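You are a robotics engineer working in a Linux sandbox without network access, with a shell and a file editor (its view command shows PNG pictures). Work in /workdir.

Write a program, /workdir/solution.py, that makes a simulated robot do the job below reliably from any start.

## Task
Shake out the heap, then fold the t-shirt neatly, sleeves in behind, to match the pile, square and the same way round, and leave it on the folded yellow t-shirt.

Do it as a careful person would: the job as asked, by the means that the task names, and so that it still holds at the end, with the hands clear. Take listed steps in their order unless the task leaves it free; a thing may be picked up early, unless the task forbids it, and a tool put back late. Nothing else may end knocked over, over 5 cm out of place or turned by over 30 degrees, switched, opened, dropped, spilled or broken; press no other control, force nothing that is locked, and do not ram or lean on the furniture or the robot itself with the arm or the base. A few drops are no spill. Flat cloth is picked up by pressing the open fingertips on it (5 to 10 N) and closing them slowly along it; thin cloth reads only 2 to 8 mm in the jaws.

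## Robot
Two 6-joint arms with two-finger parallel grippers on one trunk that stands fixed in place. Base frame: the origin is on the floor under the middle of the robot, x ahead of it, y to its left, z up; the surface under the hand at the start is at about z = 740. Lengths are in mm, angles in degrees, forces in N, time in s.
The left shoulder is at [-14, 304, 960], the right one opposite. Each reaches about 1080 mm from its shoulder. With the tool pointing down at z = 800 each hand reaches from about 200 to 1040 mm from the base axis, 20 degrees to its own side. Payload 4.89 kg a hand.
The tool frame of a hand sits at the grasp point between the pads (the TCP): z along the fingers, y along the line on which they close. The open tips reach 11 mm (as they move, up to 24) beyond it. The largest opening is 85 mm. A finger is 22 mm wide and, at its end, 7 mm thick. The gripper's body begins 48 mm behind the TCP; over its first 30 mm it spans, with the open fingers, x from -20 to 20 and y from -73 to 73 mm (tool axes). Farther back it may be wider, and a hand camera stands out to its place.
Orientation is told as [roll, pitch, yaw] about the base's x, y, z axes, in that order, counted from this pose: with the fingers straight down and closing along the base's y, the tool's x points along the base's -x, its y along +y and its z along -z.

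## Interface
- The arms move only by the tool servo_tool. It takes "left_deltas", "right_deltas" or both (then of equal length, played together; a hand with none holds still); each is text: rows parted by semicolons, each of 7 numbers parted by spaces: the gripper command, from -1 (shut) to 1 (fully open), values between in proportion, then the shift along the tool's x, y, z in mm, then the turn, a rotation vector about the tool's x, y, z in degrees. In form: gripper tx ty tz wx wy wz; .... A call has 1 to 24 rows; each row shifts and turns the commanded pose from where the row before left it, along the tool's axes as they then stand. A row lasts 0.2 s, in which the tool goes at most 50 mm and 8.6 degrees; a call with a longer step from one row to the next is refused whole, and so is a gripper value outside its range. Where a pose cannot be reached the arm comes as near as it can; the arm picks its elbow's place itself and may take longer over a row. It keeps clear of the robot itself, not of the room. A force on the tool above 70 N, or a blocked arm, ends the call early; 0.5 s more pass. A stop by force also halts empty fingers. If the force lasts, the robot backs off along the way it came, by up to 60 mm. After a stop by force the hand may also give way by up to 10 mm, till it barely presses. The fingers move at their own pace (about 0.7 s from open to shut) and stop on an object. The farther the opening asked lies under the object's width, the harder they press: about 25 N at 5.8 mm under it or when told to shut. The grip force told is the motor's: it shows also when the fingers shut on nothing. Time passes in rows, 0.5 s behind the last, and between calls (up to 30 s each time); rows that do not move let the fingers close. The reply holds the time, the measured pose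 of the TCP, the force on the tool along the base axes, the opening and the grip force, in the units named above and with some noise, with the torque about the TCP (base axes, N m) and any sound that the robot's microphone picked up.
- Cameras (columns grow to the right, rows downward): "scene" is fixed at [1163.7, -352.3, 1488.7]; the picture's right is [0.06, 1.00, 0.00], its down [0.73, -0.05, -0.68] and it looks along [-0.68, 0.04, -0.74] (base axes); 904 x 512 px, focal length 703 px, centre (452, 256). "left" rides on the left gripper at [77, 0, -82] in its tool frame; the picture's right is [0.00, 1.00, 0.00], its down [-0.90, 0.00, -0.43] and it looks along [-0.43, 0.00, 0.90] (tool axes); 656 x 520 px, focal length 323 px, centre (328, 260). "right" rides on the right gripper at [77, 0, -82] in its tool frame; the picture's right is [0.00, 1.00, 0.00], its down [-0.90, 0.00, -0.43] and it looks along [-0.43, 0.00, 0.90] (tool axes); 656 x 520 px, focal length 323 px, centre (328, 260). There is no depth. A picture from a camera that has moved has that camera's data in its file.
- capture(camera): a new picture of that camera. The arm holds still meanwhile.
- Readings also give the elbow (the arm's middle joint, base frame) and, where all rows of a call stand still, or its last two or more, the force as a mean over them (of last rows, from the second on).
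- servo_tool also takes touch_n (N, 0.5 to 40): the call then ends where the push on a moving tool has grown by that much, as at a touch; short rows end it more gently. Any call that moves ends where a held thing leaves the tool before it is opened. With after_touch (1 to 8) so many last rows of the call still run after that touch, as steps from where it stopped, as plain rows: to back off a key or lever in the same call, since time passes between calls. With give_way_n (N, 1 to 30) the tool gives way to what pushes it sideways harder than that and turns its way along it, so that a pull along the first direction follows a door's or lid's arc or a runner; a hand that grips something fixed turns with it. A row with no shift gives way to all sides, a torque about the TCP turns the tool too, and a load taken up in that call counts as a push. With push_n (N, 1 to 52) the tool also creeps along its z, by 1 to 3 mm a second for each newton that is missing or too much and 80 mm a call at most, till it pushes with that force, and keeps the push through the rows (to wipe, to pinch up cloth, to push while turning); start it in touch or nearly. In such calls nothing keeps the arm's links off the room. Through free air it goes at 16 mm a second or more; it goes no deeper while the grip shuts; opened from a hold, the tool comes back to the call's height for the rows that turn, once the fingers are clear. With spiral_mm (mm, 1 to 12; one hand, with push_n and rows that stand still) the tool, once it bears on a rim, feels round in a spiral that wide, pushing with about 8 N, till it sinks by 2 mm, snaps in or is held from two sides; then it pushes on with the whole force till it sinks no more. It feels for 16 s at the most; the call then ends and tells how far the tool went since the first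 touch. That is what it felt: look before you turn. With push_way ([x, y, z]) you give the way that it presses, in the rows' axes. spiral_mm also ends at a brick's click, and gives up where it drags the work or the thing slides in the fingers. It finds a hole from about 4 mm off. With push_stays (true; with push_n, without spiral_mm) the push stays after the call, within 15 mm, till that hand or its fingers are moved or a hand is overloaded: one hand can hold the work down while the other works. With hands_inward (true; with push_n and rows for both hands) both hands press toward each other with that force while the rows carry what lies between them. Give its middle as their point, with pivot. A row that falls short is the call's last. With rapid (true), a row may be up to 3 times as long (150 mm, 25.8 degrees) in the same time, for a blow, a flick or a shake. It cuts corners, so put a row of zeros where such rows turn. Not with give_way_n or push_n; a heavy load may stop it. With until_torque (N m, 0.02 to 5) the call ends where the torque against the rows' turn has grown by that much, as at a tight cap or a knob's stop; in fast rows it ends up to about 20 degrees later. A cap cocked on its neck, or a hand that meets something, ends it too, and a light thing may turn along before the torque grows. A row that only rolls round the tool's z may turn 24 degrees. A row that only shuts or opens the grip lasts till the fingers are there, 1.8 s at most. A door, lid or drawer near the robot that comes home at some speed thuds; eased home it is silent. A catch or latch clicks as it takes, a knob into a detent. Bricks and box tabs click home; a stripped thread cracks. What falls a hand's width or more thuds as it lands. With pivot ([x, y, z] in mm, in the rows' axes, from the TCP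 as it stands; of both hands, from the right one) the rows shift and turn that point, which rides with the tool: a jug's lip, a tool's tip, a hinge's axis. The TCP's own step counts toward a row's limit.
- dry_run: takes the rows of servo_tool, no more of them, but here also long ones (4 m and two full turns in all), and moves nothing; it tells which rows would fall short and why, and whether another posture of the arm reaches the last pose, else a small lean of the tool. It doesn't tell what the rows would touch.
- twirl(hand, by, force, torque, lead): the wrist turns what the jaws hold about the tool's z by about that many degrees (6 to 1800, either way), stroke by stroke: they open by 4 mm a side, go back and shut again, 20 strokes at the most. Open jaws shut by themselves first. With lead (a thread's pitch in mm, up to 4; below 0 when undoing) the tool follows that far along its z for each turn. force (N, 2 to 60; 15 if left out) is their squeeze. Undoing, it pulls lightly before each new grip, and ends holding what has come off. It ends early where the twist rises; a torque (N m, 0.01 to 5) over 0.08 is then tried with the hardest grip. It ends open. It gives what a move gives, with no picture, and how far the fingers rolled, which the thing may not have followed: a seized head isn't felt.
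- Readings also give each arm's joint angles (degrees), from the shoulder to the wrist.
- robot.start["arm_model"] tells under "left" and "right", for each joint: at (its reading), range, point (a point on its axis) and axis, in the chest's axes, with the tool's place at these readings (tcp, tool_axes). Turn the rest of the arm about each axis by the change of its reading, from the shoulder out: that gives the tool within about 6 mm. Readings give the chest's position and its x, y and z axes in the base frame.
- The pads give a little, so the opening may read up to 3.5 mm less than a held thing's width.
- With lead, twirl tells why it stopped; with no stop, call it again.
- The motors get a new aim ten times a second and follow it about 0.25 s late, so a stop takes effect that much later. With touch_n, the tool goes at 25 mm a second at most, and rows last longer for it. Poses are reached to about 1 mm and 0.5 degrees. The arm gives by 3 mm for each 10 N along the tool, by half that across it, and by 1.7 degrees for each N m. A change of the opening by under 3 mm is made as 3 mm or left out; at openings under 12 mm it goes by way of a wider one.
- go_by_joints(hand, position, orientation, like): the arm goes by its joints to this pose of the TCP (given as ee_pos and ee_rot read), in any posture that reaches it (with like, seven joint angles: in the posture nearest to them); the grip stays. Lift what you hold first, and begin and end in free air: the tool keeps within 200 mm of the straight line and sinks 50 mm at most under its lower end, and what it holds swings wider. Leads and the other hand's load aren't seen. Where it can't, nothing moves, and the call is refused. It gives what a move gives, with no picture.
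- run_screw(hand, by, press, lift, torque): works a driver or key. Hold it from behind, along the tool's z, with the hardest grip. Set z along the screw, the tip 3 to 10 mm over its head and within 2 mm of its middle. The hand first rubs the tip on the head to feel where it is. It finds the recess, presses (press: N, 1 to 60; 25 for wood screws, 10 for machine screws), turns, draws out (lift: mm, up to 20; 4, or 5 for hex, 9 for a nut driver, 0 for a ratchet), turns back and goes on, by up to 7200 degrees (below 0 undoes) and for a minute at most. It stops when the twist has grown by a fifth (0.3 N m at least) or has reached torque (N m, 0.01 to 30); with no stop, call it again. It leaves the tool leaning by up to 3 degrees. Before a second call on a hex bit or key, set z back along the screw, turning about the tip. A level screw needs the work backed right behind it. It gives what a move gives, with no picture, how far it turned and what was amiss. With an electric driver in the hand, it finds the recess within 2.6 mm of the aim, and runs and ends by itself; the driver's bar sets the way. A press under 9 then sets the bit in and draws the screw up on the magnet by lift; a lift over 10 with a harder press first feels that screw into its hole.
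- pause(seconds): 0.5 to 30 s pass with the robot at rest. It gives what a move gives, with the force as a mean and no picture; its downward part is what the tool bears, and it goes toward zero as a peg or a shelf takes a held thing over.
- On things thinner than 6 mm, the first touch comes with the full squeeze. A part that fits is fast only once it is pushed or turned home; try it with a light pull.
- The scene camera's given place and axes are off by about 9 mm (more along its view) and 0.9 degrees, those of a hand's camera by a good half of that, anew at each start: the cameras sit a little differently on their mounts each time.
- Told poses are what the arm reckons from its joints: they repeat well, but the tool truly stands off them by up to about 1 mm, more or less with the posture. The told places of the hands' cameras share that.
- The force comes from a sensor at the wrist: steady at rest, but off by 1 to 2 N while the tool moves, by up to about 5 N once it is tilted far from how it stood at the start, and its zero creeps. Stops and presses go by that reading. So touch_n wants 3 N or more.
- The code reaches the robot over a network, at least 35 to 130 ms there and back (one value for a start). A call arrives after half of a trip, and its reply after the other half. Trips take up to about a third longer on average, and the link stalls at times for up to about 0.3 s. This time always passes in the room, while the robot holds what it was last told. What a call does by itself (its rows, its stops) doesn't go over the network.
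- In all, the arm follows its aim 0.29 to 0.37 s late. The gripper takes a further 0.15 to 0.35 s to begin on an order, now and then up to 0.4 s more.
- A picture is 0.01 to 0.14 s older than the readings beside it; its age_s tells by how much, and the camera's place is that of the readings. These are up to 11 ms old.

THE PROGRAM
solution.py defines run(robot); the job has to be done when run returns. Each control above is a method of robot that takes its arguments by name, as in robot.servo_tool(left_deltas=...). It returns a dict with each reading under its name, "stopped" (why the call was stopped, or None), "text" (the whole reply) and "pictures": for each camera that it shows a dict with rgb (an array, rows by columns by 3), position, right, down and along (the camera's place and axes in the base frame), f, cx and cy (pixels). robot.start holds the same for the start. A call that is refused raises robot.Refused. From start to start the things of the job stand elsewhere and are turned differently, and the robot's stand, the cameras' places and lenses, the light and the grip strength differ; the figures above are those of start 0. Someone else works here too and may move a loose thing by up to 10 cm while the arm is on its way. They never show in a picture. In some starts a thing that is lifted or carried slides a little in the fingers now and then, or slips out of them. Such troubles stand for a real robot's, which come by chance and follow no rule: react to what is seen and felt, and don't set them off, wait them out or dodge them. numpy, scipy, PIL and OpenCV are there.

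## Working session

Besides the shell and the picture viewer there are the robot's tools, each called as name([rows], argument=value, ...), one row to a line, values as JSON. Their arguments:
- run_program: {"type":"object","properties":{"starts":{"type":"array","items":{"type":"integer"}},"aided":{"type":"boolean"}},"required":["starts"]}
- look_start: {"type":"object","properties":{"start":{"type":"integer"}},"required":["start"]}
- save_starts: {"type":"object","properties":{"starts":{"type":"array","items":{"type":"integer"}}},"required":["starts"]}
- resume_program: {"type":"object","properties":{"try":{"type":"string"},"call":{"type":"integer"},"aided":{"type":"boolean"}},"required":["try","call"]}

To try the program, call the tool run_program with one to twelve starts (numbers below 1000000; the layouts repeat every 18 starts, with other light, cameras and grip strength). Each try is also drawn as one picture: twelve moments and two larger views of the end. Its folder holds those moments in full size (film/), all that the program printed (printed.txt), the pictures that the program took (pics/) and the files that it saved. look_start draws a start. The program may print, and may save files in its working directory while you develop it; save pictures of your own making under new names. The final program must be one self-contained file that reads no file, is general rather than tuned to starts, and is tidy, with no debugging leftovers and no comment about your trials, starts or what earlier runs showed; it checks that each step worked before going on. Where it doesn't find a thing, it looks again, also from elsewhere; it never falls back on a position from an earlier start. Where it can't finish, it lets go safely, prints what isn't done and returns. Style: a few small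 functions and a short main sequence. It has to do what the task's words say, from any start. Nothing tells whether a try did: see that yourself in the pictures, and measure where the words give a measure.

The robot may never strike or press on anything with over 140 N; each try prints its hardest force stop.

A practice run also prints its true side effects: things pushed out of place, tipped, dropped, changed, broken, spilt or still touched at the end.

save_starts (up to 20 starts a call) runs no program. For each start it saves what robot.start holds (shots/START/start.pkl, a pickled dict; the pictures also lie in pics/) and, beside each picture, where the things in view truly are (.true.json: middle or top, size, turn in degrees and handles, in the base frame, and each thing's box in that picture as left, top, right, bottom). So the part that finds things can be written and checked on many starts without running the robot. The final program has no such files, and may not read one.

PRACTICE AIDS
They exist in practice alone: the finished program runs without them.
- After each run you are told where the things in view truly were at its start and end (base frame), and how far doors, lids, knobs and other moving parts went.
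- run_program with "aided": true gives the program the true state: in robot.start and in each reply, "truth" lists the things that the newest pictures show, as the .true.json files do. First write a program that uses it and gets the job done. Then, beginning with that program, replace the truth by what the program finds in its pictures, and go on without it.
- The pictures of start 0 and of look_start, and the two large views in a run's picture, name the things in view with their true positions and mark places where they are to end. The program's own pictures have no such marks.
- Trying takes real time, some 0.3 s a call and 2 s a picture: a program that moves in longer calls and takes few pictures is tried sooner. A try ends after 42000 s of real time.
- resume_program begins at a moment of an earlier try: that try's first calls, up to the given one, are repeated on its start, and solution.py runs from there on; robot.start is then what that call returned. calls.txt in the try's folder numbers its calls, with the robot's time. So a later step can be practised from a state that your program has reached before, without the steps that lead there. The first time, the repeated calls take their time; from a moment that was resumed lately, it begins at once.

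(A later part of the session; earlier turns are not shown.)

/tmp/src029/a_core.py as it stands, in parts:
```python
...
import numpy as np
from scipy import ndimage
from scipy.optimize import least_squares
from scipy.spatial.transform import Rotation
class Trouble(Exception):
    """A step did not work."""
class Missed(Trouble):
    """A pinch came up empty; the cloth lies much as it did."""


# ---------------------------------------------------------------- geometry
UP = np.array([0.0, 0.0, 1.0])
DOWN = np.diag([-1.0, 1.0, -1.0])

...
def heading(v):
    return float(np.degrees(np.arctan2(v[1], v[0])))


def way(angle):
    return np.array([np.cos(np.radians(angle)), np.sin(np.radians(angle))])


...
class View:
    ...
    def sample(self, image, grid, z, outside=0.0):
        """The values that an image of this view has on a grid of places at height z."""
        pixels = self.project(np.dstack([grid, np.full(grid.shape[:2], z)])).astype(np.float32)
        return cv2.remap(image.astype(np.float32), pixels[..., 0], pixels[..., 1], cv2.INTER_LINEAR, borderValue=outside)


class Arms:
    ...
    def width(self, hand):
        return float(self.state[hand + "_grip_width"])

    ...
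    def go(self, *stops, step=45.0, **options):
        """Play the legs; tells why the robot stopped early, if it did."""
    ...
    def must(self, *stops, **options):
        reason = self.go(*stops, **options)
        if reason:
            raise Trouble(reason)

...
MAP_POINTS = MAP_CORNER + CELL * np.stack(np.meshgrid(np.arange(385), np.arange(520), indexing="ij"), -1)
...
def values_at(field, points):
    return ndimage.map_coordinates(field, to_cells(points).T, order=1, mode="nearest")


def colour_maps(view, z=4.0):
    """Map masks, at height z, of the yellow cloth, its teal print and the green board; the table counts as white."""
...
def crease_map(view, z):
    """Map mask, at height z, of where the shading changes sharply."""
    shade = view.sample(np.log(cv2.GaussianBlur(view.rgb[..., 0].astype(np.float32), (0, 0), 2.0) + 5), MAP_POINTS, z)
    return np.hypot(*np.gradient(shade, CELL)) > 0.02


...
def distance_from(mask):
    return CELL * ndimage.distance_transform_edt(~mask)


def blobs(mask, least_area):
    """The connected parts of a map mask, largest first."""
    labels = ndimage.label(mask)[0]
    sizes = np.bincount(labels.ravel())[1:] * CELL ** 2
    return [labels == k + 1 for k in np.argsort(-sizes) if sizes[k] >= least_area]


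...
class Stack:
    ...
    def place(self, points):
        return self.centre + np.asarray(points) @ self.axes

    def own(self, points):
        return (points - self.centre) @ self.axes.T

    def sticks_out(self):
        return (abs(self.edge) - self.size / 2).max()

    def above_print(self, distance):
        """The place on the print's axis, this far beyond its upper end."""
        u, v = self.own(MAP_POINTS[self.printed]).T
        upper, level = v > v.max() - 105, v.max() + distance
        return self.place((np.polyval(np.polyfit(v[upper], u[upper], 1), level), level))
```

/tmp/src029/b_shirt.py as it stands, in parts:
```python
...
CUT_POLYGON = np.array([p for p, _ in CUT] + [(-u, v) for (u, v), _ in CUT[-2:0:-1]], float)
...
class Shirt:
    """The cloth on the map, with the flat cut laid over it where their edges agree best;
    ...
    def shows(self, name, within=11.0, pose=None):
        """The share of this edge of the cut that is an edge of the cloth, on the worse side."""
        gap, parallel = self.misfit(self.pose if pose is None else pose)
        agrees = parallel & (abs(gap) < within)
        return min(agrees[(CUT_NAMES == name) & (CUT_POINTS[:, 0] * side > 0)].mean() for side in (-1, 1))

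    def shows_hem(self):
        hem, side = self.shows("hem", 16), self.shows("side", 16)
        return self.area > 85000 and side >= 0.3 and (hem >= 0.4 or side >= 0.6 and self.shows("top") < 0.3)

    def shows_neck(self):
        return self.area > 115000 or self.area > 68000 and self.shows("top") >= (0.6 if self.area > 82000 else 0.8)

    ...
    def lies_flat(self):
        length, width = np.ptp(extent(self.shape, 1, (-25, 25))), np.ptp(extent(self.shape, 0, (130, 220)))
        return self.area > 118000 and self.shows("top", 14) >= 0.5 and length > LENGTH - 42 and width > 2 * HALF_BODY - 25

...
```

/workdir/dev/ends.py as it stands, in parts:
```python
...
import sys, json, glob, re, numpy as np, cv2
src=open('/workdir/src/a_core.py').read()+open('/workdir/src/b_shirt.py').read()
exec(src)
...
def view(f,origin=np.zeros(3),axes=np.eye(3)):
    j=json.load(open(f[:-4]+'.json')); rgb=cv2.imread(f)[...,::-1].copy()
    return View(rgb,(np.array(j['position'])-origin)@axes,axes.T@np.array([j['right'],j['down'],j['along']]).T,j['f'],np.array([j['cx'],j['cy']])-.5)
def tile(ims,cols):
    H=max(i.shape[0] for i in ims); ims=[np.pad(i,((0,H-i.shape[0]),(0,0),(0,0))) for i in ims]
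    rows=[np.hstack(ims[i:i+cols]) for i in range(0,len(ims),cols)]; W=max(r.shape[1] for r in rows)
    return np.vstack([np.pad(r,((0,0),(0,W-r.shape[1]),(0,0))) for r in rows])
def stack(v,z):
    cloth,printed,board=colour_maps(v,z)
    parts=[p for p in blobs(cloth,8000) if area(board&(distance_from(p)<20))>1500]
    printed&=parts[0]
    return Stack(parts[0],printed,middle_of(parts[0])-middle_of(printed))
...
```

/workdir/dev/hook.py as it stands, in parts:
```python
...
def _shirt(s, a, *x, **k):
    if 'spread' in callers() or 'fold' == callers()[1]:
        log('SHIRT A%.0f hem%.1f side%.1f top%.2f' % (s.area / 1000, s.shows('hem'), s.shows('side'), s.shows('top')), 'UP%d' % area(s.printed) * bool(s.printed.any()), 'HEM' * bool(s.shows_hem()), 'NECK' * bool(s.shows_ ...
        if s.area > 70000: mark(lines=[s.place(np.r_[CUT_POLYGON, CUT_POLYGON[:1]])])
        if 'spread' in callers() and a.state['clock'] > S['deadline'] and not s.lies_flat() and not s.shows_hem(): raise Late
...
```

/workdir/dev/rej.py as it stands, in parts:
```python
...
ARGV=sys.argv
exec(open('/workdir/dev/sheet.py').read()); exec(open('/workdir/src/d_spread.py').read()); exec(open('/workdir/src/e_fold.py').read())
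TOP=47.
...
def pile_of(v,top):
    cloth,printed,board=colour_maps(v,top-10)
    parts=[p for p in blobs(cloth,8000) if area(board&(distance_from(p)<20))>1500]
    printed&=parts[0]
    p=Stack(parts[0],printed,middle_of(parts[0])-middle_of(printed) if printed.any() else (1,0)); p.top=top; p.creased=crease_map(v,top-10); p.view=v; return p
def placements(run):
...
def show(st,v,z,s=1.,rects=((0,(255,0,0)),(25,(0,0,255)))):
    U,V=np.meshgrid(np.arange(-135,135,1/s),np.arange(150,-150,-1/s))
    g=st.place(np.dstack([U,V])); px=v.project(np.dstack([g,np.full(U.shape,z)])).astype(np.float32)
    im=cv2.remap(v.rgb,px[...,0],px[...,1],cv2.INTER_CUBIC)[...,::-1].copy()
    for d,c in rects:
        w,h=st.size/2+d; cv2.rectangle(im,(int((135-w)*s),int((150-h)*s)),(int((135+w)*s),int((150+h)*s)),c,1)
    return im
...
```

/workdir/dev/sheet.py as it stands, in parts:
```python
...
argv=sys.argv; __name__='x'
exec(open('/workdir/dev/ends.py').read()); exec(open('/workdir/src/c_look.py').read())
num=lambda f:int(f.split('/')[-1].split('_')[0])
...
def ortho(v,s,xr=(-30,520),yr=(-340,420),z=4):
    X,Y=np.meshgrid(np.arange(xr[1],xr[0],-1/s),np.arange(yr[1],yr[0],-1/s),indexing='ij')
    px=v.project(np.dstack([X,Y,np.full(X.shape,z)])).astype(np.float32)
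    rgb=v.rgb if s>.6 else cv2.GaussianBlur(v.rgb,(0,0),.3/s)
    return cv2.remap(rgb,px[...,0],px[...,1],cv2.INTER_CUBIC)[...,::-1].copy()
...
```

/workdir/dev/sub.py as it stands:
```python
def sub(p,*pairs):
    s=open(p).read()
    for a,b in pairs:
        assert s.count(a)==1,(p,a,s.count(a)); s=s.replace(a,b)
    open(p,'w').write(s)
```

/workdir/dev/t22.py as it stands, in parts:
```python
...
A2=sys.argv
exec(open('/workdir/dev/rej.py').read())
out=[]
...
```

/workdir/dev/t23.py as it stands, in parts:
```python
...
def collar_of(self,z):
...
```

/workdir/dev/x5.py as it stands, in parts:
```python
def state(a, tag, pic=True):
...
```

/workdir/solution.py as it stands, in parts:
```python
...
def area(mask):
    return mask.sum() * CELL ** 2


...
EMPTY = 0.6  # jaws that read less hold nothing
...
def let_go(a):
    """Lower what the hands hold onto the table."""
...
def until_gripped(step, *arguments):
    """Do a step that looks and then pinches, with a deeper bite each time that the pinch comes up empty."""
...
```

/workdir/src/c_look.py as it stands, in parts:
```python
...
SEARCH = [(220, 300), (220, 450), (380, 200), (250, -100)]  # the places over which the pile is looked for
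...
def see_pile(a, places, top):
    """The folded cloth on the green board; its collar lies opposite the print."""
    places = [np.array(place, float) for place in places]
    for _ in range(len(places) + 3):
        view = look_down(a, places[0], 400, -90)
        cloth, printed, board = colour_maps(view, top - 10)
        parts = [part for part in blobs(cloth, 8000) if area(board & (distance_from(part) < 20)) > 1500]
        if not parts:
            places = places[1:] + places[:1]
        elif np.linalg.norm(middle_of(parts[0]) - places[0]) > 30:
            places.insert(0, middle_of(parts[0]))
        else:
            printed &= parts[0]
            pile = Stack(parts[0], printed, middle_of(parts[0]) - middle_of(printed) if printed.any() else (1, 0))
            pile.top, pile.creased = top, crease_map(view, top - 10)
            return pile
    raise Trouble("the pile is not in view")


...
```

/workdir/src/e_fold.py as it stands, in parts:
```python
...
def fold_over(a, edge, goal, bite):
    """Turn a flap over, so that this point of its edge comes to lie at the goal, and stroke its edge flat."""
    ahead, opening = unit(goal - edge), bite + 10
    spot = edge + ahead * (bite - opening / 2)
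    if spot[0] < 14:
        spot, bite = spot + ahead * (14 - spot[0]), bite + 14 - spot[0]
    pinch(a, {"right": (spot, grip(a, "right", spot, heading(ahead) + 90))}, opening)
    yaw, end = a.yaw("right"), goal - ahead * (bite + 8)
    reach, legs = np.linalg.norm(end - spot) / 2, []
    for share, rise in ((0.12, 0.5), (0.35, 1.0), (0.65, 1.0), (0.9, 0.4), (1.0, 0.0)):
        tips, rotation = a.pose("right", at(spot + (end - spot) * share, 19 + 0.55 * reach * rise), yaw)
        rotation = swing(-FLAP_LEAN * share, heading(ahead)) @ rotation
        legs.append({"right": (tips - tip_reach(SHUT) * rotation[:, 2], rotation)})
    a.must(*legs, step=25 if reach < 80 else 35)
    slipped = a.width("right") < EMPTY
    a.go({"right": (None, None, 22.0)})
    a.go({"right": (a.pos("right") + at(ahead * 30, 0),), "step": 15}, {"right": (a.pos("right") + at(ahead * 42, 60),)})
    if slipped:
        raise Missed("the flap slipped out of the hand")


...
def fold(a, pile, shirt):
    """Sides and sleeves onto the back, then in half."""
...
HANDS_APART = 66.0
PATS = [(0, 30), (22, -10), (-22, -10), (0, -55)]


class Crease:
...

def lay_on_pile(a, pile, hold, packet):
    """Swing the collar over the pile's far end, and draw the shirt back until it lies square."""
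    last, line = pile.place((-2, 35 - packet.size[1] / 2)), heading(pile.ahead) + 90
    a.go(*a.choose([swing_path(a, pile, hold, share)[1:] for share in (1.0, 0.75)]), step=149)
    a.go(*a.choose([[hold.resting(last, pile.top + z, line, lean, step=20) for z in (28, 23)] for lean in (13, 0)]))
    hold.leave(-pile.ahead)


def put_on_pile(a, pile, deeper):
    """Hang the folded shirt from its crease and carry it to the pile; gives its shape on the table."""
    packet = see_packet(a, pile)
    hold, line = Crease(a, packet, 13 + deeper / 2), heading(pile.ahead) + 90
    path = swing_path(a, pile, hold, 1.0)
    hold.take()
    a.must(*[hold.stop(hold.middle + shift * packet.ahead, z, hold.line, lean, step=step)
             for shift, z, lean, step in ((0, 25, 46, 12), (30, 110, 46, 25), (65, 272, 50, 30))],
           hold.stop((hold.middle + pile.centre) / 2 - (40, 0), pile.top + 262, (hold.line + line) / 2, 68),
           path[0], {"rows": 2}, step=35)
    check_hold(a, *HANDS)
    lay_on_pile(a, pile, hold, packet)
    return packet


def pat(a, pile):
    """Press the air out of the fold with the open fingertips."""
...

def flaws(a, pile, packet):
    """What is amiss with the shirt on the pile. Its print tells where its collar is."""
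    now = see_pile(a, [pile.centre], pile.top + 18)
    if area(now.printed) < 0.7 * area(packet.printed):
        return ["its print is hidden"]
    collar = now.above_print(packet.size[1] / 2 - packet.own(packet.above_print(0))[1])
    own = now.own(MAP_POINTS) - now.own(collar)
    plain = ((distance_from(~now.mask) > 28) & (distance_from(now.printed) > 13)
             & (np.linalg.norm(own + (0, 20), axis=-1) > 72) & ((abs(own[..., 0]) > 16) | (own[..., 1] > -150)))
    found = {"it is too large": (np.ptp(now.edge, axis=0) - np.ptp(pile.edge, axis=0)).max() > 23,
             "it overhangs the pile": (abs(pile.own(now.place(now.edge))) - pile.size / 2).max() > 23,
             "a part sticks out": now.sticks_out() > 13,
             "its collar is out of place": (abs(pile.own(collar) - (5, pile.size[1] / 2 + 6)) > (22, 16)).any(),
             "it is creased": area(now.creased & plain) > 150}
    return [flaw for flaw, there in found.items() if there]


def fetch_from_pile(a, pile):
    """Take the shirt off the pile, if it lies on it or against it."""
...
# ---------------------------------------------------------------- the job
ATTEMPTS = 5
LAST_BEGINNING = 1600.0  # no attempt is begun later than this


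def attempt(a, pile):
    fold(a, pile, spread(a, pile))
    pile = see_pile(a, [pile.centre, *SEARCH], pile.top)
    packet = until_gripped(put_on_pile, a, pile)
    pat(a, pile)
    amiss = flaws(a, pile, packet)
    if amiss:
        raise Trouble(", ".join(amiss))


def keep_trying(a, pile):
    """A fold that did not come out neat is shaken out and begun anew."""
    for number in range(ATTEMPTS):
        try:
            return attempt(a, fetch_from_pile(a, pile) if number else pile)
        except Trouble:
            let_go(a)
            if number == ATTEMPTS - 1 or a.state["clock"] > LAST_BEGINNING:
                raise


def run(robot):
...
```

View /tmp/strips.png

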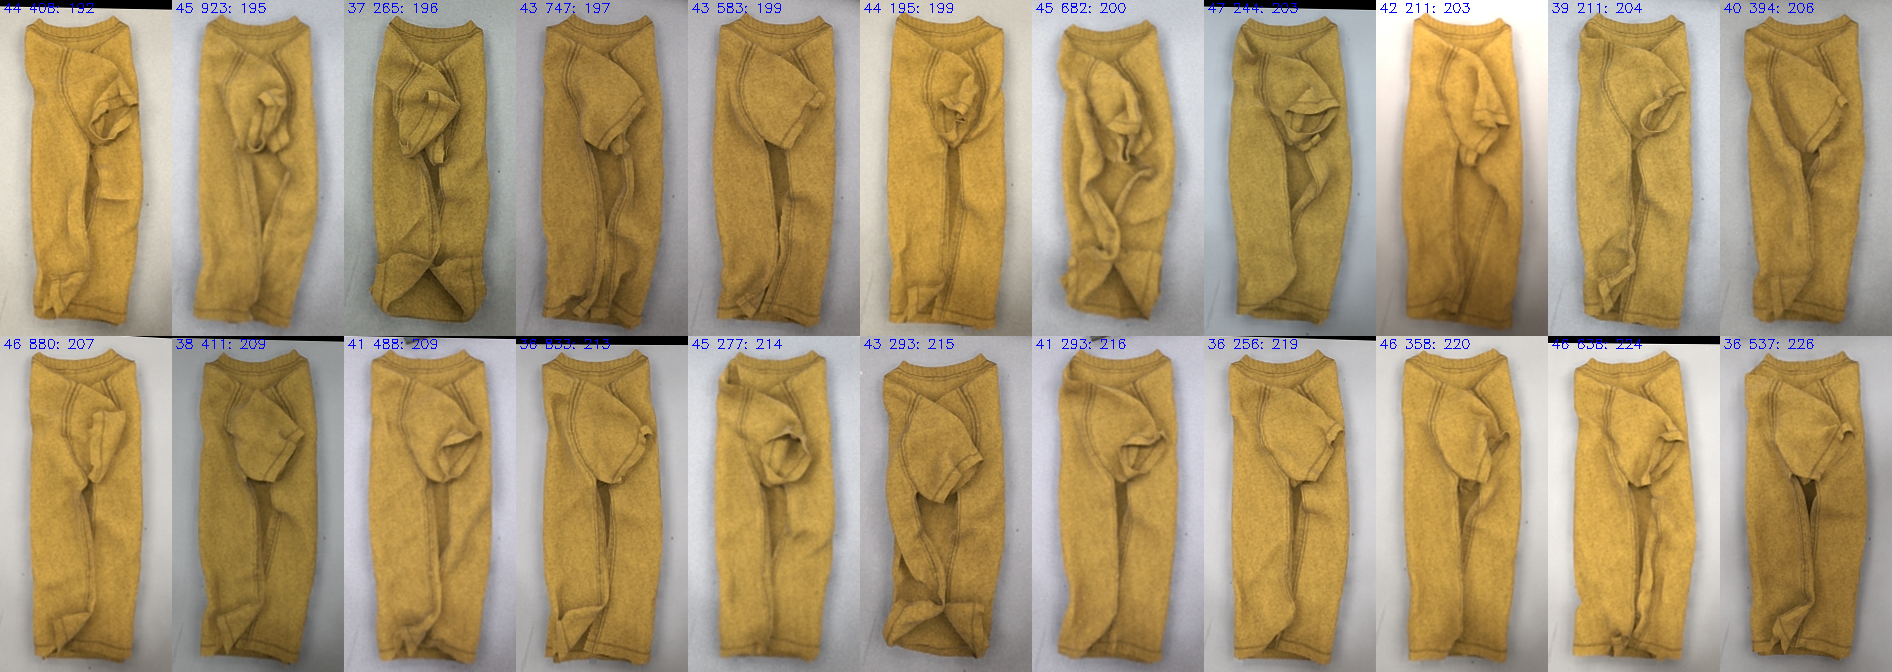

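```bash
cd /workdir && rm -rf /tmp/src030 && cp -r src /tmp/src030 && cp solution.py /tmp/solution030.py && cat > dev/t27.py <<'EOF'
exec(open('/workdir/dev/t23.py').read())
import copy
A=[]
for r,n,l,pile,packet,now in P:
    f=copy.copy(now); f.axes=-now.axes
    A.append([area(pile.printed),area(packet.printed),area(now.printed),area(pile.printed)/area(packet.printed),area(now.printed)/area(packet.printed),area(now.printed)/area(pile.printed),collar_of(now,55)[1],collar_of(f,55)[1]])
A=np.array(A); np.set_printoptions(suppress=True,precision=2,linewidth=150)
for q in (0,10,50,90,100): print(np.percentile(A,q,axis=0))
EOF
python3 dev/t27.py; grep -h "felt" runs/029_start{0,11,31}/log.txt | head -20; cat dev/fake.py | head -80
```

```text
[ 824.   1316.   1292.      0.47    0.74    1.26    0.18    0.07]
[ 940.   1480.8  1398.4     0.53    0.77    1.39    0.2     0.08]
[1024.   1740.   1488.      0.57    0.85    1.48    0.22    0.09]
[1074.4  1920.   1597.6     0.67    1.      1.59    0.25    0.1 ]
[1108.   1948.   1652.      0.81    1.13    1.68    0.29    0.11]
felt (array([372., -14.]), 30, -30) -0.6219860862214937
felt (array([181.8, 367.4]), 110, 0) 50.29999999999991
felt (array([192., 370.]), np.float64(105.29999999999991), -10) 62.19999999999989
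felt (array([186., 366.]), np.float64(105.29999999999991), -10) 61.099999999999866
felt (array([374.,   2.]), 30, -30) -0.8219860862215427
felt (array([222.5, 399.9]), 110, 0) 46.29999999999991
felt (array([228., 406.]), np.float64(101.29999999999991), -10) 59.99999999999996
felt (array([382.,  -4.]), 30, -30) -0.8219860862215427
felt (array([186.4, 396.5]), 110, 0) 50.2
felt (array([190., 400.]), np.float64(105.2), -10) 59.2
"""Kinematic stand-in for the robot: checks rows and reach, replays a fixed picture."""
import sys; exec(open('/workdir/dev/coll.py').read())
HALF=[(0,0),(155,0),(159,256),(195,245),(205,340),(132,386),(52,425),(30,415),(0,411)]; POLY=np.array(HALF+[(-u,v) for u,v in HALF[-2:0:-1]],float)
def put(P,c,ang,up=False):
    R=Rot.from_euler('z',ang-90,degrees=True).as_matrix()[:2,:2]; return (np.array(P)-(0,0))@R.T+c,((np.mean(P,0)@R.T+c) if up else None)
HEAP=([(110,-50),(290,-60),(300,110),(200,130),(100,100)],None); KITE=([(115,180),(160,0),(390,-235),(330,0)],None); TRI=[(155,0),(159,256),(195,245),(243,325),(132,386),(52,425),(0,411),(-52,425),(-132,386),(-243,325),(-195,245),(-159,256)]
DIAG=([(100,200),(200,-140),(300,-150),(560,-50)],None); TEE=[(155,0),(159,256),(240,300),(-240,300),(-159,256),(-155,0)]
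STRIP=[(-72,0),(72,0),(86,200),(92,404),(52,425),(0,411),(-52,425),(-92,404),(-86,200)]; PACK=[(-86,190),(86,190),(92,404),(52,425),(0,411),(-52,425),(-92,404)]
def picture(s):
    import inspect; names=[f.function for f in inspect.stack()]; Q=0; end=-1 if Q else 1
    c,ang=((250+30*(s.n//2%2),175),-98) if Q else ((190+30*(s.n//2%2),-225),82)
    if 'see_packet' in names: return put(PACK,(160,85+203),-90,not Q)
    if 'slide_nearer' in names: return put(STRIP,c,ang)
    if 'slide_nearer' in names or 'fold_in_half' in names: return put(STRIP,(160,c[1]),-90 if Q else 90)
    if 'fold_flap' in names: s.f=getattr(s,'f',0)+1; return put(POLY,c,ang)
    if 'spread' not in names: return put(POLY,c,ang) if 'fold' in names else HEAP
    s.k+=1; return ([HEAP,KITE,put(TRI,(500,-160+290),200-0) and put(np.array(TRI)*(-1,1),(490,90),200) and (lambda P:(np.array(P[0])+(95,200)-P[0][9],None))(put(TRI,(0,0),200)),put(TEE,(200,-165),60,bool(Q))]+[put(POLY,c,ang)]*9)[s.k-1]
PILES=[(220,390,8),(250,410,-24),(170,365,20),(250,400,20)]
class Fake:
    class Refused(Exception): pass
    def __init__(s, start=0):
        s.start=pickle.load(open(f'/workdir/shots/{start}/start.pkl','rb')); s.st=dict(s.start)
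        s.q={h:np.array(s.start[h+'_joint angles'])[J] for h in K}; s.k=0; s.n=start
    def pose(s,h): return np.array(s.st[h+'_ee_pos']),rpy(s.st[h+'_ee_rot'])
    def play(s,kw,loud):
        rows={h:[np.array(r.split(),float) for r in kw[h+'_deltas'].split(';')] for h in K if h+'_deltas' in kw}
        P={h:s.pose(h) for h in K}; q=dict(s.q); n=len(next(iter(rows.values()))); assert n<=24 and all(len(r)==n for r in rows.values()); m=3 if kw.get('rapid') else 1; bad=None
        T=lambda p:np.round((p-OR)@AX)
        for i in range(n):
            for h in rows:
                r=rows[h][i]; p,R=P[h]
                if loud: assert np.linalg.norm(r[1:4])<=50*m and np.linalg.norm(r[4:])<=8.6*m and abs(r[0])<=1,r
                p=p+R@r[1:4]; R=R@Rot.from_rotvec(r[4:],degrees=True).as_matrix(); P[h]=p,R; q[h],e=K[h].ik(p,R,q[h])
                if e>3 or q[h][2]<8 or q[h][2]>160: bad=bad or 'REACH %s %s %s err %.0f'%(h,T(p),np.round(q[h]),e)
            c=clearance(q['left'],q['right'])
            if c<(-10 if loud else -15): bad=bad or 'CLEAR %.0f L%s R%s'%(c,T(P['left'][0]),T(P['right'][0]))
        if bad and loud: print('  !!',bad)
        return rows,P,q,n,bad
    def servo_tool(s,**kw):
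        if kw.get('touch_n')==3.5:
            rr=kw['right_deltas'].split(';'); d=np.linalg.norm(s.pose('left')[0]-s.pose('right')[0]); most=d+sum(np.linalg.norm(np.array(r.split(),float)[1:4]) for r in rr); k=max(1,len(rr)-6)
            for h in K: kw[h+'_deltas']=';'.join(kw[h+'_deltas'].split(';')[:k])
        stop=None
        if kw.get('touch_n',0)>3:
            h=[k for k in kw if k.endswith('deltas')][0]; p,R=s.pose(h[:-7]); t=(p+23*R[:,2]-OR)@AX; lev=51 if t[1]>290 else 0; kw[h]=';'.join(kw[h].split(';')[:max(1,int(round((t[2]-lev)/5)))]); stop='changed by as much'
        rows,P,s.q,n,bad=s.play(kw,True)
        for h in rows:
            p,R=P[h]; s.st[h+'_ee_pos']=list(p); s.st[h+'_ee_rot']=list(to_rpy(R)); s.st[h+'_grip_width']=max(3,(rows[h][-1][0]+1)*42.5); s.st[h+'_joint angles']=list(np.insert(s.q[h],2,0))
        s.st['clock']+=n*.2+.6
        return dict(s.st,stopped=stop,pictures={},text='')
    def dry_run(s,**kw):
        bad=s.play(kw,False)[-1]; return dict(text='rows fall short: '+bad if bad else 'every row is in reach',stopped=None)
    def pause(s,seconds): return dict(s.st,stopped=None,pictures={})
    def capture(s,camera):
        pic=dict(s.start['pictures'][camera])
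        if camera!='scene':
            p,R=s.pose(camera); pic.update(position=p+R@[77,0,-82],right=R@[0,1,0],down=R@[-.903,0,-.43],along=R@[-.43,0,.903])
            c,r=np.meshgrid(np.arange(656.),np.arange(520.)); d=pic['along']+(c[...,None]-328)/323*pic['right']+(r[...,None]-260)/323*pic['down']
            P=to_uv(pic['position']+d*((745-pic['position'][2])/np.minimum(d[...,2:],-1e-3))); x,y=P[...,1]-587,P[...,0]
            im=np.full((520,656,3),200,np.uint8); im[x<-4]=110; px,py,th=PILES[s.n//4]; P2=to_uv(pic['position']+d*((782-pic['position'][2])/np.minimum(d[...,2:],-1e-3))); z=((P2[...,1]-587-px)+1j*(P2[...,0]-py))*np.exp(-1j*np.radians(th))
            im[(abs(z.real)<135)&(abs(z.imag)<115)]=(70,82,77); im[(abs(z.real)<109)&(abs(z.imag)<90)]=(200,160,70); im[abs(z+45)<18]=(60,120,120)
            sh=picture(s); m=np.zeros((1400,1400),np.uint8); cv2.fillPoly(m,[np.int32(np.array(sh[0])+500)],1)
            if sh[1] is not None: cv2.circle(m,tuple(int(v) for v in np.array(sh[1])+500),20,2,-1)
            mm=cv2.remap(m,np.float32(x+500),np.float32(y+500),cv2.INTER_NEAREST); im[mm==1]=(200,160,70); im[mm==2]=(60,120,120); pic['rgb']=im
        B=lambda x,y:list(uv(y,x+587,741))
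        s.st['truth']=[dict(name='printed',own_corners=[B(90,20),B(300,-20),B(100,-30),B(310,30)],neck=B(200,90),lies_open=.5,top_z=760),dict(name='folded',centre=B(*PILES[s.n//4][:2]),yaw=PILES[s.n//4][2]-135)]
        return dict(truth=s.st['truth'],text='',stopped=None,pictures={camera:pic})
if __name__=='__main__':
    import os; os.makedirs('/tmp/fk',exist_ok=True); os.chdir('/tmp/fk'); g={}; exec(open('/workdir/solution.py').read(),g)
    for st in sys.argv[1:]: print('==',st); g['run'](Fake(int(st)))
```

```bash
cd /workdir && python3 - <<'EOF'
exec(open('dev/sub.py').read())
import subprocess
print(subprocess.run("grep -n 'class Stack\|def above_print\|def see_pile' src/*.py",shell=True,capture_output=True,text=True).stdout)
f=[x for x in ('src/a_core.py','src/b_shirt.py') if 'def above_print' in open(x).read()][0]
sub('src/a_core.py',("from scipy import ndimage\n","from scipy import ndimage, signal\n"),
 ('''    """A pinch came up empty; the cloth lies much as it did."""
''','''    """A pinch came up empty; the cloth lies much as it did."""


class Untidy(Trouble):
    """The shirt is on the pile, but not neatly."""
'''))
sub(f,('''    def above_print(self, distance):
        """The place on the print's axis, this far beyond its upper end."""
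        u, v = self.own(MAP_POINTS[self.printed]).T
        upper, level = v > v.max() - 105, v.max() + distance
        return self.place((np.polyval(np.polyfit(v[upper], u[upper], 1), level), level))
''','''    def find_collar(self, view, z):
        """The middle of the half ring that the collar's seams draw at height z, if they show."""
        grid = self.place(np.stack(np.mgrid[-130:131, -110:111], -1) + (0, self.size[1] / 2))
        inner = values_at(distance_from(~self.mask), grid.reshape(-1, 2)).reshape(grid.shape[:2]) > 7
        du, dv = np.gradient(cv2.GaussianBlur(view.sample(np.log(view.rgb[..., 0] + 5.0), grid, z), (0, 0), 1.2))
        seams = inner * (du + 1j * dv) ** 2 / (du ** 2 + dv ** 2 + 0.02 ** 2)
        spokes = np.add.outer(np.arange(-70, 71), 1j * np.arange(-70, 71))
        ring = np.exp(2j * np.angle(spokes)) * ((abs(abs(spokes) - 55) < 15) & (spokes.imag < -10))
        match = signal.correlate(seams, ring, "same").real / abs(ring).sum()
        return grid.reshape(-1, 2)[match.argmax()] if match.max() > 0.14 else None
'''))
sub('src/c_look.py',("pile.top, pile.creased = top, crease_map(view, top - 10)","pile.top, pile.view = top, view"))
sub('src/e_fold.py',
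('''    a.must(*legs, step=25 if reach < 80 else 35)
    slipped = a.width("right") < EMPTY
''','''    slipped = a.go(*legs, step=25 if reach < 80 else 35) or a.width("right") < EMPTY
'''),
('raise Missed("the flap slipped out of the hand")','raise Missed("the flap was not carried all the way")'),
('"""Hang the folded shirt from its crease and carry it to the pile; gives its shape on the table."""','"""Hang the folded shirt from its crease and carry it to the pile."""'),
('''    lay_on_pile(a, pile, hold, packet)
    return packet
''','''    lay_on_pile(a, pile, hold, packet)
'''),
('''def flaws(a, pile, packet):
    """What is amiss with the shirt on the pile. Its print tells where its collar is."""
    now = see_pile(a, [pile.centre], pile.top + 18)
    if area(now.printed) < 0.7 * area(packet.printed):
        return ["its print is hidden"]
    collar = now.above_print(packet.size[1] / 2 - packet.own(packet.above_print(0))[1])
''','''def flaws(a, pile, margin):
    """What is amiss with the shirt on the pile, with this margin kept to the limits of a neat fold."""
    now = see_pile(a, [pile.centre, *SEARCH], pile.top + 18)
    collar, limit = now.find_collar(now.view, pile.top + 8), TOLERANCE - margin
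    if collar is None or area(now.printed) < 1.15 * area(pile.printed):
        return ["its front does not show on top"]
'''),
(".max() > 23,\n             \"it overhangs",".max() > limit,\n             \"it overhangs"),
("pile.size / 2).max() > 23,","pile.size / 2).max() > limit,"),
("now.sticks_out() > 13,","now.sticks_out() > STICKING_OUT - margin,"),
("(5, pile.size[1] / 2 + 6)) > (22, 16)).any()","(-1, pile.size[1] / 2 + 2)) > (limit, 16)).any()"),
("area(now.creased & plain)","area(crease_map(now.view, pile.top + 8) & plain)"),
('''PATS = [(0, 30), (22, -10), (-22, -10), (0, -55)]
''','''PATS = [(0, 30), (22, -10), (-22, -10), (0, -55)]
TOLERANCE, STICKING_OUT = 25.0, 15.0  # the limits of a neat fold
'''),
('''ATTEMPTS = 5
LAST_BEGINNING = 1600.0  # no attempt is begun later than this
''','''MARGINS = [2, 2, 2, 0, 0, 0, 0, 0]  # for each attempt, the margin kept to the limits of a neat fold
LAST_REFOLD = 2000.0                # the shirt is not taken off the pile later than this
LAST_BEGINNING = 2700.0             # no attempt is begun later than this
'''),
('''def attempt(a, pile):''','''def attempt(a, pile, margin):'''),
('''    packet = until_gripped(put_on_pile, a, pile)
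    pat(a, pile)
    amiss = flaws(a, pile, packet)
    if amiss:
        raise Trouble(", ".join(amiss))''','''    until_gripped(put_on_pile, a, pile)
    pat(a, pile)
    amiss = flaws(a, pile, margin)
    if amiss:
        raise Untidy(", ".join(amiss))'''),
('''    for number in range(ATTEMPTS):
        try:
            return attempt(a, fetch_from_pile(a, pile) if number else pile)
        except Trouble:
            let_go(a)
            if number == ATTEMPTS - 1 or a.state["clock"] > LAST_BEGINNING:
                raise''','''    for number, margin in enumerate(MARGINS, 1):
        try:
            return attempt(a, pile if number == 1 else fetch_from_pile(a, pile), margin)
        except Trouble as trouble:
            let_go(a)
            if number == len(MARGINS) or a.state["clock"] > (LAST_REFOLD if isinstance(trouble, Untidy) else LAST_BEGINNING):
                raise'''))
EOF
dev/b.sh; cat > dev/t28.py <<'EOF'
exec(open('/workdir/dev/t23.py').read())
import time
for r,n,l,pile,packet,now in P:
    see_pile=lambda *x:now
    t=time.time(); f=flaws(None,pile,2); dt=time.time()-t
    see_pile=lambda *x:pile_of(pile.view,TOP+18)
    print(r[5:],n,'END'*l,f,'| absent:',flaws(None,pile,2)[0][:9],'%.2f'%dt)
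EOF
python3 dev/t28.py; diff /tmp/solution030.py solution.py | grep -c '^[<>]'; python3 -m pyflakes solution.py; python3 dev/sheet.py /tmp/s45.png 14 0.18 runs/030_start45:30-2000 runs/030_start46:30-2000
```

```text
src/a_core.py:294:class Stack:
src/a_core.py:319:    def above_print(self, distance):
src/c_look.py:84:def see_pile(a, places, top):

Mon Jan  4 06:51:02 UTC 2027
028_start18 227  ['it is too large', 'it overhangs the pile', 'a part sticks out', 'its collar is out of place'] | absent: its front 0.06
028_start19 210  ['it is too large'] | absent: its front 0.04
028_start20 309  ['it is too large'] | absent: its front 0.04
028_start21 293  [] | absent: its front 0.04
028_start22 200  [] | absent: its front 0.05
028_start23 269  [] | absent: its front 0.04
028_start24 292  ['it is too large'] | absent: its front 0.05
028_start25 291  [] | absent: its front 0.04
028_start27 301  ['it is too large', 'it overhangs the pile'] | absent: its front 0.04
028_start28 298  ['it is too large'] | absent: its front 0.04
028_start29 226  ['its collar is out of place'] | absent: its front 0.04
029_start0 222  [] | absent: its front 0.04
029_start0 398  ['it is too large'] | absent: its front 0.04
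029_start0 597  [] | absent: its front 0.04
029_start11 247  ['it is too large', 'it overhangs the pile', 'a part sticks out'] | absent: its front 0.05
029_start11 542  ['it is too large'] | absent: its front 0.04
029_start3 455  ['it is too large'] | absent: its front 0.04
029_start30 345  ['it is too large'] | absent: its front 0.04
029_start31 354  ['it is too large'] | absent: its front 0.04
029_start31 569  [] | absent: its front 0.04
029_start32 215  ['its collar is out of place'] | absent: its front 0.05
029_start32 481  [] | absent: its front 0.04
029_start33 302  ['it is too large', 'it overhangs the pile'] | absent: its front 0.04
029_start33 493  ['it is too large'] | absent: its front 0.05
029_start34 272  [] | absent: its front 0.05
029_start34 527  ['it is too large'] | absent: its front 0.04
029_start35 281  [] | absent: its front 0.04
029_start6 223  ['it is too large', 'it overhangs the pile'] | absent: its front 0.05
029_start6 489  [] | absent: its front 0.05
029_start8 213  [] | absent: its front 0.04
029_start8 514  [] | absent: its front 0.04
029_start9 222  [] | absent: its front 0.04
029_start9 406  [] | absent: its front 0.04
030_start36 256  ['it is too large', 'it overhangs the pile', 'its collar is out of place'] | absent: its front 0.04
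030_start36 537  ['it is too large', 'it overhangs the pile', 'a part sticks out'] | absent: its front 0.04
030_start36 833  ['it is too large'] | absent: its front 0.04
030_start37 265 END [] | absent: its front 0.04
030_start38 411 END [] | absent: its front 0.04
030_start39 211 END [] | absent: its front 0.05
030_start40 394 END [] | absent: its front 0.04
030_start41 293  ['it is too large'] | absent: its front 0.04
030_start41 488 END [] | absent: its front 0.04
030_start42 211 END [] | absent: its front 0.04
030_start43 293  ['it is too large', 'it overhangs the pile'] | absent: its front 0.04
030_start43 583  ['its collar is out of place'] | absent: its front 0.04
030_start43 747 END [] | absent: its front 0.04
030_start44 195  ['its collar is out of place'] | absent: its front 0.04
030_start44 408 END [] | absent: its front 0.04
030_start45 277  ['it is too large'] | absent: its front 0.04
030_start45 682  ['its collar is out of place'] | absent: its front 0.04
030_start45 923 END [] | absent: its front 0.04
030_start46 358  ['it is too large', 'a part sticks out'] | absent: its front 0.04
030_start46 638  ['it is too large', 'it overhangs the pile'] | absent: its front 0.04
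030_start46 880 END [] | absent: its front 0.04
030_start47 244 END [] | absent: its front 0.04
75<stdin>:3: SyntaxWarning: invalid escape sequence '\|'
python3.13: No module named pyflakes
```

View /tmp/s45.png

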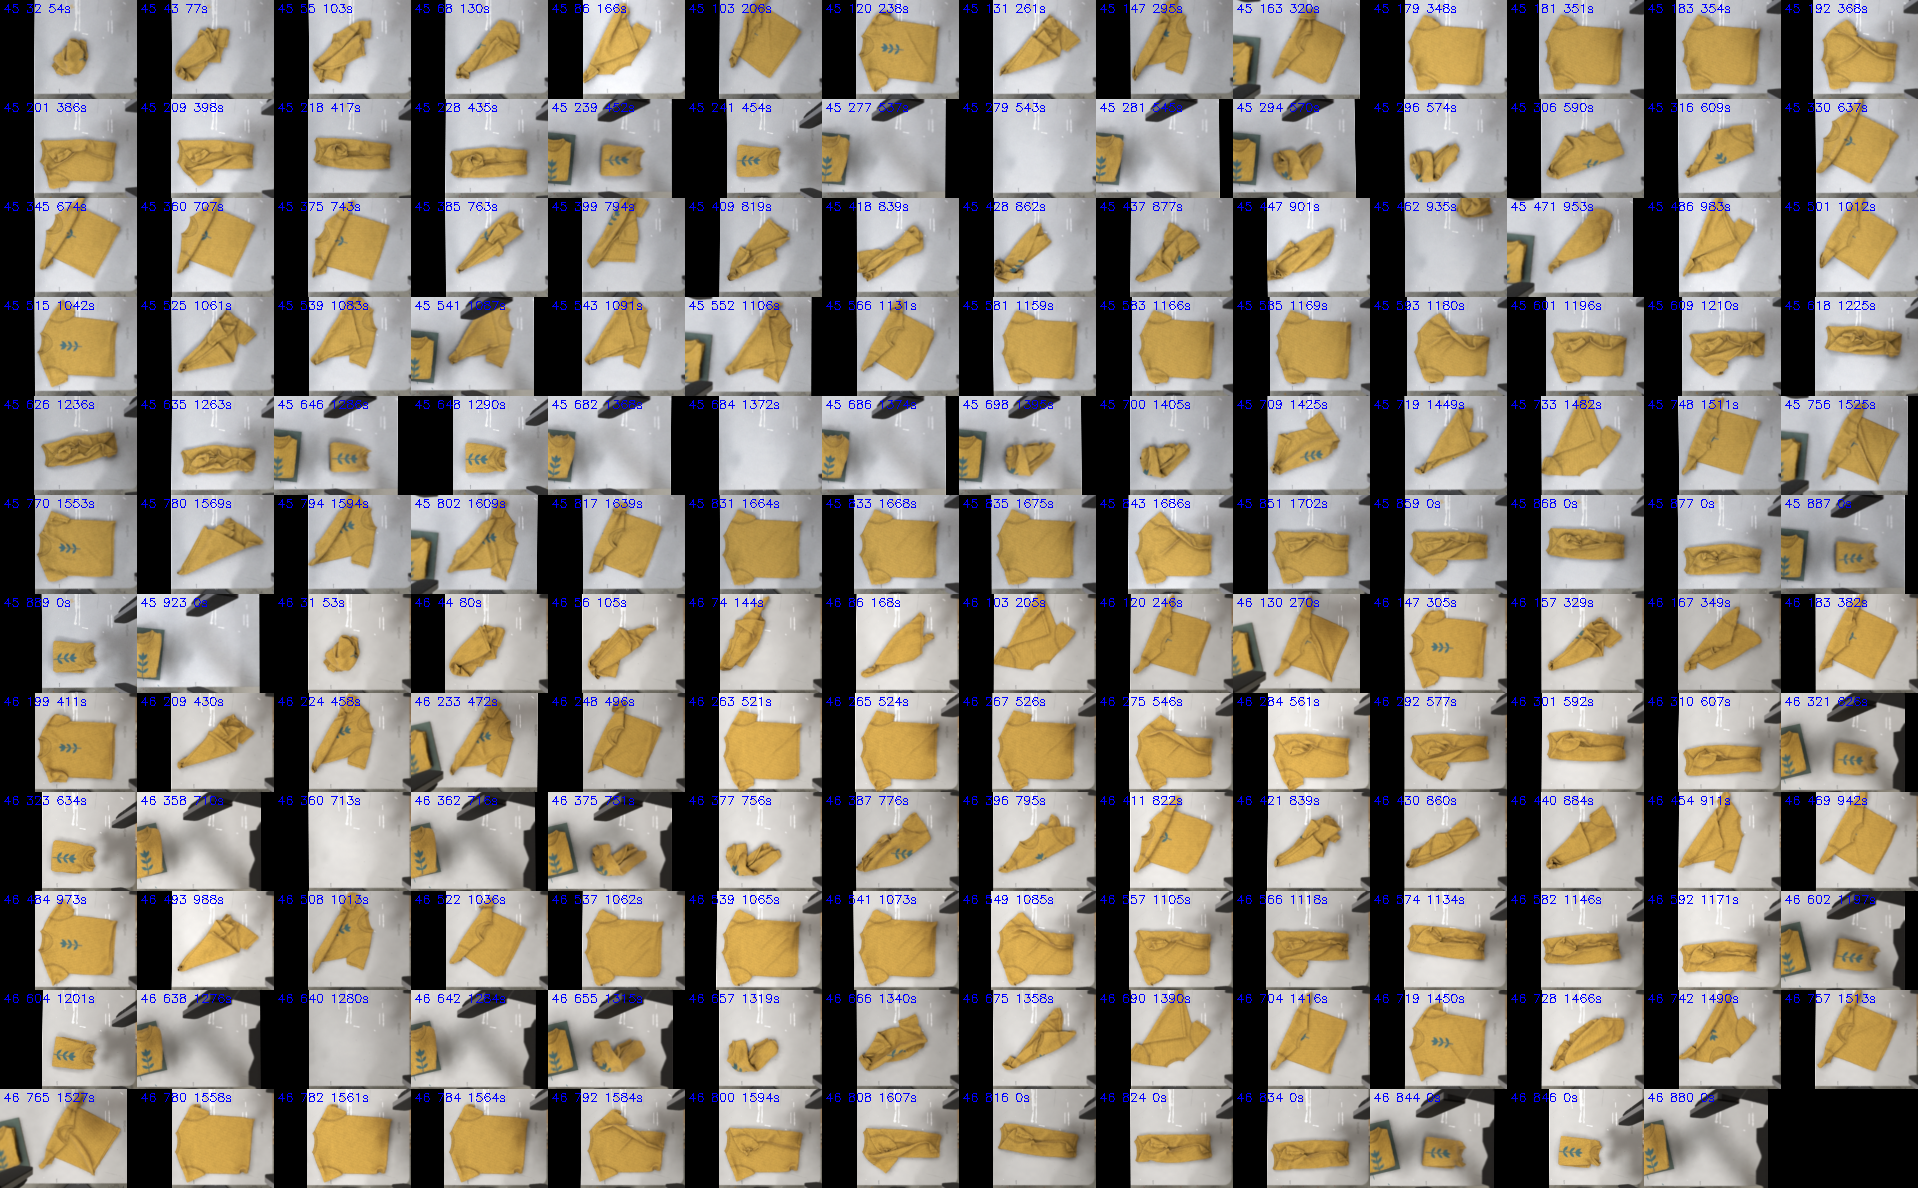

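```bash
cd /workdir && python3 - <<'EOF'
import glob,re
for f in sorted(glob.glob('runs/02[489]*/log.txt')):
    o=[]
    for l in open(f):
        if l.startswith('look spread'): cur=True
        elif l.startswith('look '): 
            cur=False
            if o and o[-1]!='|': o.append('|')
        elif l.startswith('SHIRT') and cur:
            w=l.split(); o.append(w[1][1:]+('u' if re.search(r'UP(\d+)',l) and int(re.search(r'UP(\d+)',l)[1])>(250 if 'HEM' in l else 30) else '')+('F' if 'FLAT' in l else 'H' if 'HEM' in l else 'N' if 'NECK' in l else ''))
        elif l.startswith('lay '): o[-1]+='>h' if '114' in l else '>c'
    print(f[5:-8],' '.join(o))
EOF
cat > dev/t29.py <<'EOF'
import sys
A2=sys.argv
exec(open('/workdir/dev/rej.py').read())
ims=[]
for spec in A2[1:]:
    run,ns=spec.split(':'); run=glob.glob('runs/%s_start%s'%tuple(run.split('/')))[0]; a=placements(run)[0][5]
    for n in ns.split(','):
        f=[f for f in a.fs if num(f)==int(n)][0]; v=a.v(f); cloth,printed,_=colour_maps(v)
        s=Shirt(blobs(cloth&(MAP_POINTS[...,1]<270),3000)[0],printed,MAP_POINTS[...,0]>18,way(62))
        print(run[-2:],n,'A%.0f hem%.1f side%.1f top%.2f'%(s.area/1000,s.shows('hem',16),s.shows('side',16),s.shows('top')),'print',area(s.printed),'up %.0f'%heading(s.up),'HEM'*bool(s.shows_hem()),'NECK'*bool(s.shows_neck()),'FLAT'*bool(s.lies_flat()))
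        im=ortho(v,.45); cv2.polylines(im,[np.int32((np.array([520,420])-s.place(CUT_POLYGON))[:,::-1]*.45)],True,(255,0,0)); cv2.putText(im,run[-2:]+' '+n,(3,12),0,.4,(255,255,255),1); ims.append(im)
cv2.imwrite('/tmp/fit.png',tile(ims,5))
EOF
python3 dev/t29.py 030/45:330,345,360,375,501 030/36:589,604,903 030/38:62,121 030/40:60 030/46:411,183,704,469
```

```text
024_start0 29 50 59 62u>c 93N>c 106H>h 141uF 73>c 104uN |>c 95H>h 141F |
024_start1 29 53 67>c 40 52>c 84 49>c 72uN |>c 104H>h 134F |
024_start12 29 53 57>c 88uN>c 101H |>h 138F |
024_start13 29 53u 61>c 90uN>c 101H>h 142F |
024_start14 29 50 63 53>c 102N>c 98uH 56u>c 86N |>c 99H>h 132F |
024_start15 28 52 67>c 47 50>c 87N>c 105H>h 139uF 65>c 84u 54 58u
024_start16 29 52 54>c 49 53>c 95 46 63 55>c 65 52 60 50
024_start17 29 51 57 55>c 107H>h 104H |>h 108uH 49>c 55 56>c 58u
024_start2 28 73uN>c 101uH 50u 79>c 65 60u>c 60u 45u 46>c 83uN |
024_start3 30 52 51>c 46 60>c 89N>c 98H>h 143uF 71>c 84uN | 83uN>c 92H>h 144F |
024_start4 29 61u>c 89 49 69>c 72 53>c 93H>h 115N |>c 115H>h 140F |
024_start5 29 51 68>c 87uN>c 94H>h 140F |
028_start18 29 58 50>c 89N>c 103H |>h 139F |
028_start19 29 52 60>c 84uN>c 99H>h 139F |
028_start20 28 49 52u 54 50>c 82 61 75>c 58 67 59>c 92uN |>c 101H |>h 139F |
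028_start21 29 53 55 55>c 88N>c 100H>h 142uF 74>c 87uN |>c 99H | 99H>h 141F |
028_start22 28 54u 70N>c 88uN>c 94H>h 136F |
028_start23 29 50 59 70N>c 102H>h 138uF 68>c 79uN |>c 96H |>h 138F |
028_start24 29 46 64 55>c 98N>c 107H |>h 143uF 60>c 87uN |>c 102H>h 139F |
028_start25 29 55 52>c 53 53>c 94N>c 102H>h 137uF 65>c 100uN |>c 98H>h 138F |
028_start26 29 46 52 55>c 107H>h 142uF 49u>c 83 50>c 108uH 62u>c 80 51 53>c 60
028_start27 29 53 60 27 57 70>c 86N>c 92H>h 140uF 74>c 90uN |>c 100H>h 141F |
028_start28 29 53 57>c 46 54>c 92N>c 104H>h 140uF 76u>c 91uN |>c 97H>h 141F |
028_start29 29 61u>c 105uH 67>c 86uN |>c 100H>h 141F |
029_start0 29 57 61>c 90uN>c 106H>h 141F | 40u 72u>c 96uN>c 101H>h 135F | 37u 64u 52 64u>c 86uN>c 103H>h 137F |
029_start11 29 68u>c 108uH 59u>c 85N |>c 95H>h 139F | 37u 67u 57u>c 115uN>c 118uH 49u 58>c 86N>c 103H>h 143uF 66>c 101uN>c 104H>h 137F |
029_start3 29 54 52 56>c 89N>c 98H>h 139uF 51u>c 78u 67u 52u 64>c 66 52>c 86N |>c 89H |>h 137uF 82>c 86N |>c 101H>h | 141F |>h 139F |
029_start30 28 53 63>c 56 53>c 84N>c 97H>h 137uF 49u>c 77u 54 51>c 84uN>c 104H |>h 132F | 30u 74u 59 71>c 73u 58>c 88N>c 104H>h 139uF 65
029_start31 29 72u>c 108uH 48u 51 57>c 49 44 56>c 87N |>c 104H>h 144uF 68>c 78uN>c 93H>h 143F | 34u 75u 57u>c 117uN 46>c 93uN>c 105H>h 140F |
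029_start32 29 46 51>c 90uN>c 101H>h 142F | 32u 71u 58>c 103N>c 104H |>h 137uF 69>c 96uN |>c 97H>h 136F |
029_start33 29 47 72N>c 58 58>c 89N>c 103H>h 139uF 72>c 76uN>c 94H>h 141F | 44 57>c 98uN |>c 101H>h 140F |
029_start34 29 51 55 59>c 105H>h 143uF 69>c 88uN |>c 93H>h 139F | 43 65u 69u>c 106N>c 105H |>h 140uF 70>c 89uN |>c 97H>h 140F |
029_start35 29 52 49 61u>c 85N>c 102H>h 139uF 54u>c 79uN>c 95H>h 134F | 36 51u 44 51 51 50 55>c 50 48>c 87N |>c 89H 87H>h 139uF 66>c 96uN
029_start6 29 50 53>c 83uN>c 96H>h 139F | 38 57u>c 96N>c 98H>h 140uF 46u 54 57u>c 103uN |>c 103H>h 139F |
029_start8 28 50 60>c 80uN>c 105H>h 139F | 40u 60u 64 58>c 55u 50 59 54>c 88N>c 101H>h 140uF 66>c 83uN |>c 95H>h 139F |
029_start9 29 56 53>c 83uN>c 95H>h 139F | 40u 48>c 92uN>c 102H |>h 142F |
45 330 A112 hem0.0 side0.7 top1.00 print 332.0 up 63  NECK 
45 345 A114 hem0.0 side0.7 top1.00 print 312.0 up 62  NECK 
45 360 A113 hem0.0 side0.7 top1.00 print 320.0 up 65  NECK 
45 375 A116 hem1.0 side0.9 top0.00 print 288.0 up 72 HEM NECK 
45 501 A105 hem1.0 side0.9 top0.00 print 0.0 up 57 HEM  
36 589 A110 hem0.0 side0.6 top0.94 print 400.0 up 61  NECK 
36 604 A114 hem1.0 side0.9 top0.00 print 428.0 up 69 HEM  
36 903 A114 hem0.9 side1.0 top0.00 print 396.0 up 69 HEM  
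38 62 A108 hem1.0 side1.0 top0.00 print 1380.0 up 56 HEM  
38 121 A117 hem1.0 side0.8 top0.00 print 476.0 up 75 HEM NECK 
40 60 A99 hem1.0 side0.9 top0.00 print 732.0 up 67 HEM  
46 411 A108 hem0.6 side0.8 top0.00 print 352.0 up 70 HEM  
46 183 A108 hem1.0 side1.0 top0.00 print 184.0 up 62 HEM  
46 704 A100 hem0.9 side0.9 top0.00 print 144.0 up 71 HEM  
46 469 A101 hem0.9 side0.8 top0.00 print 0.0 up 61 HEM  
```

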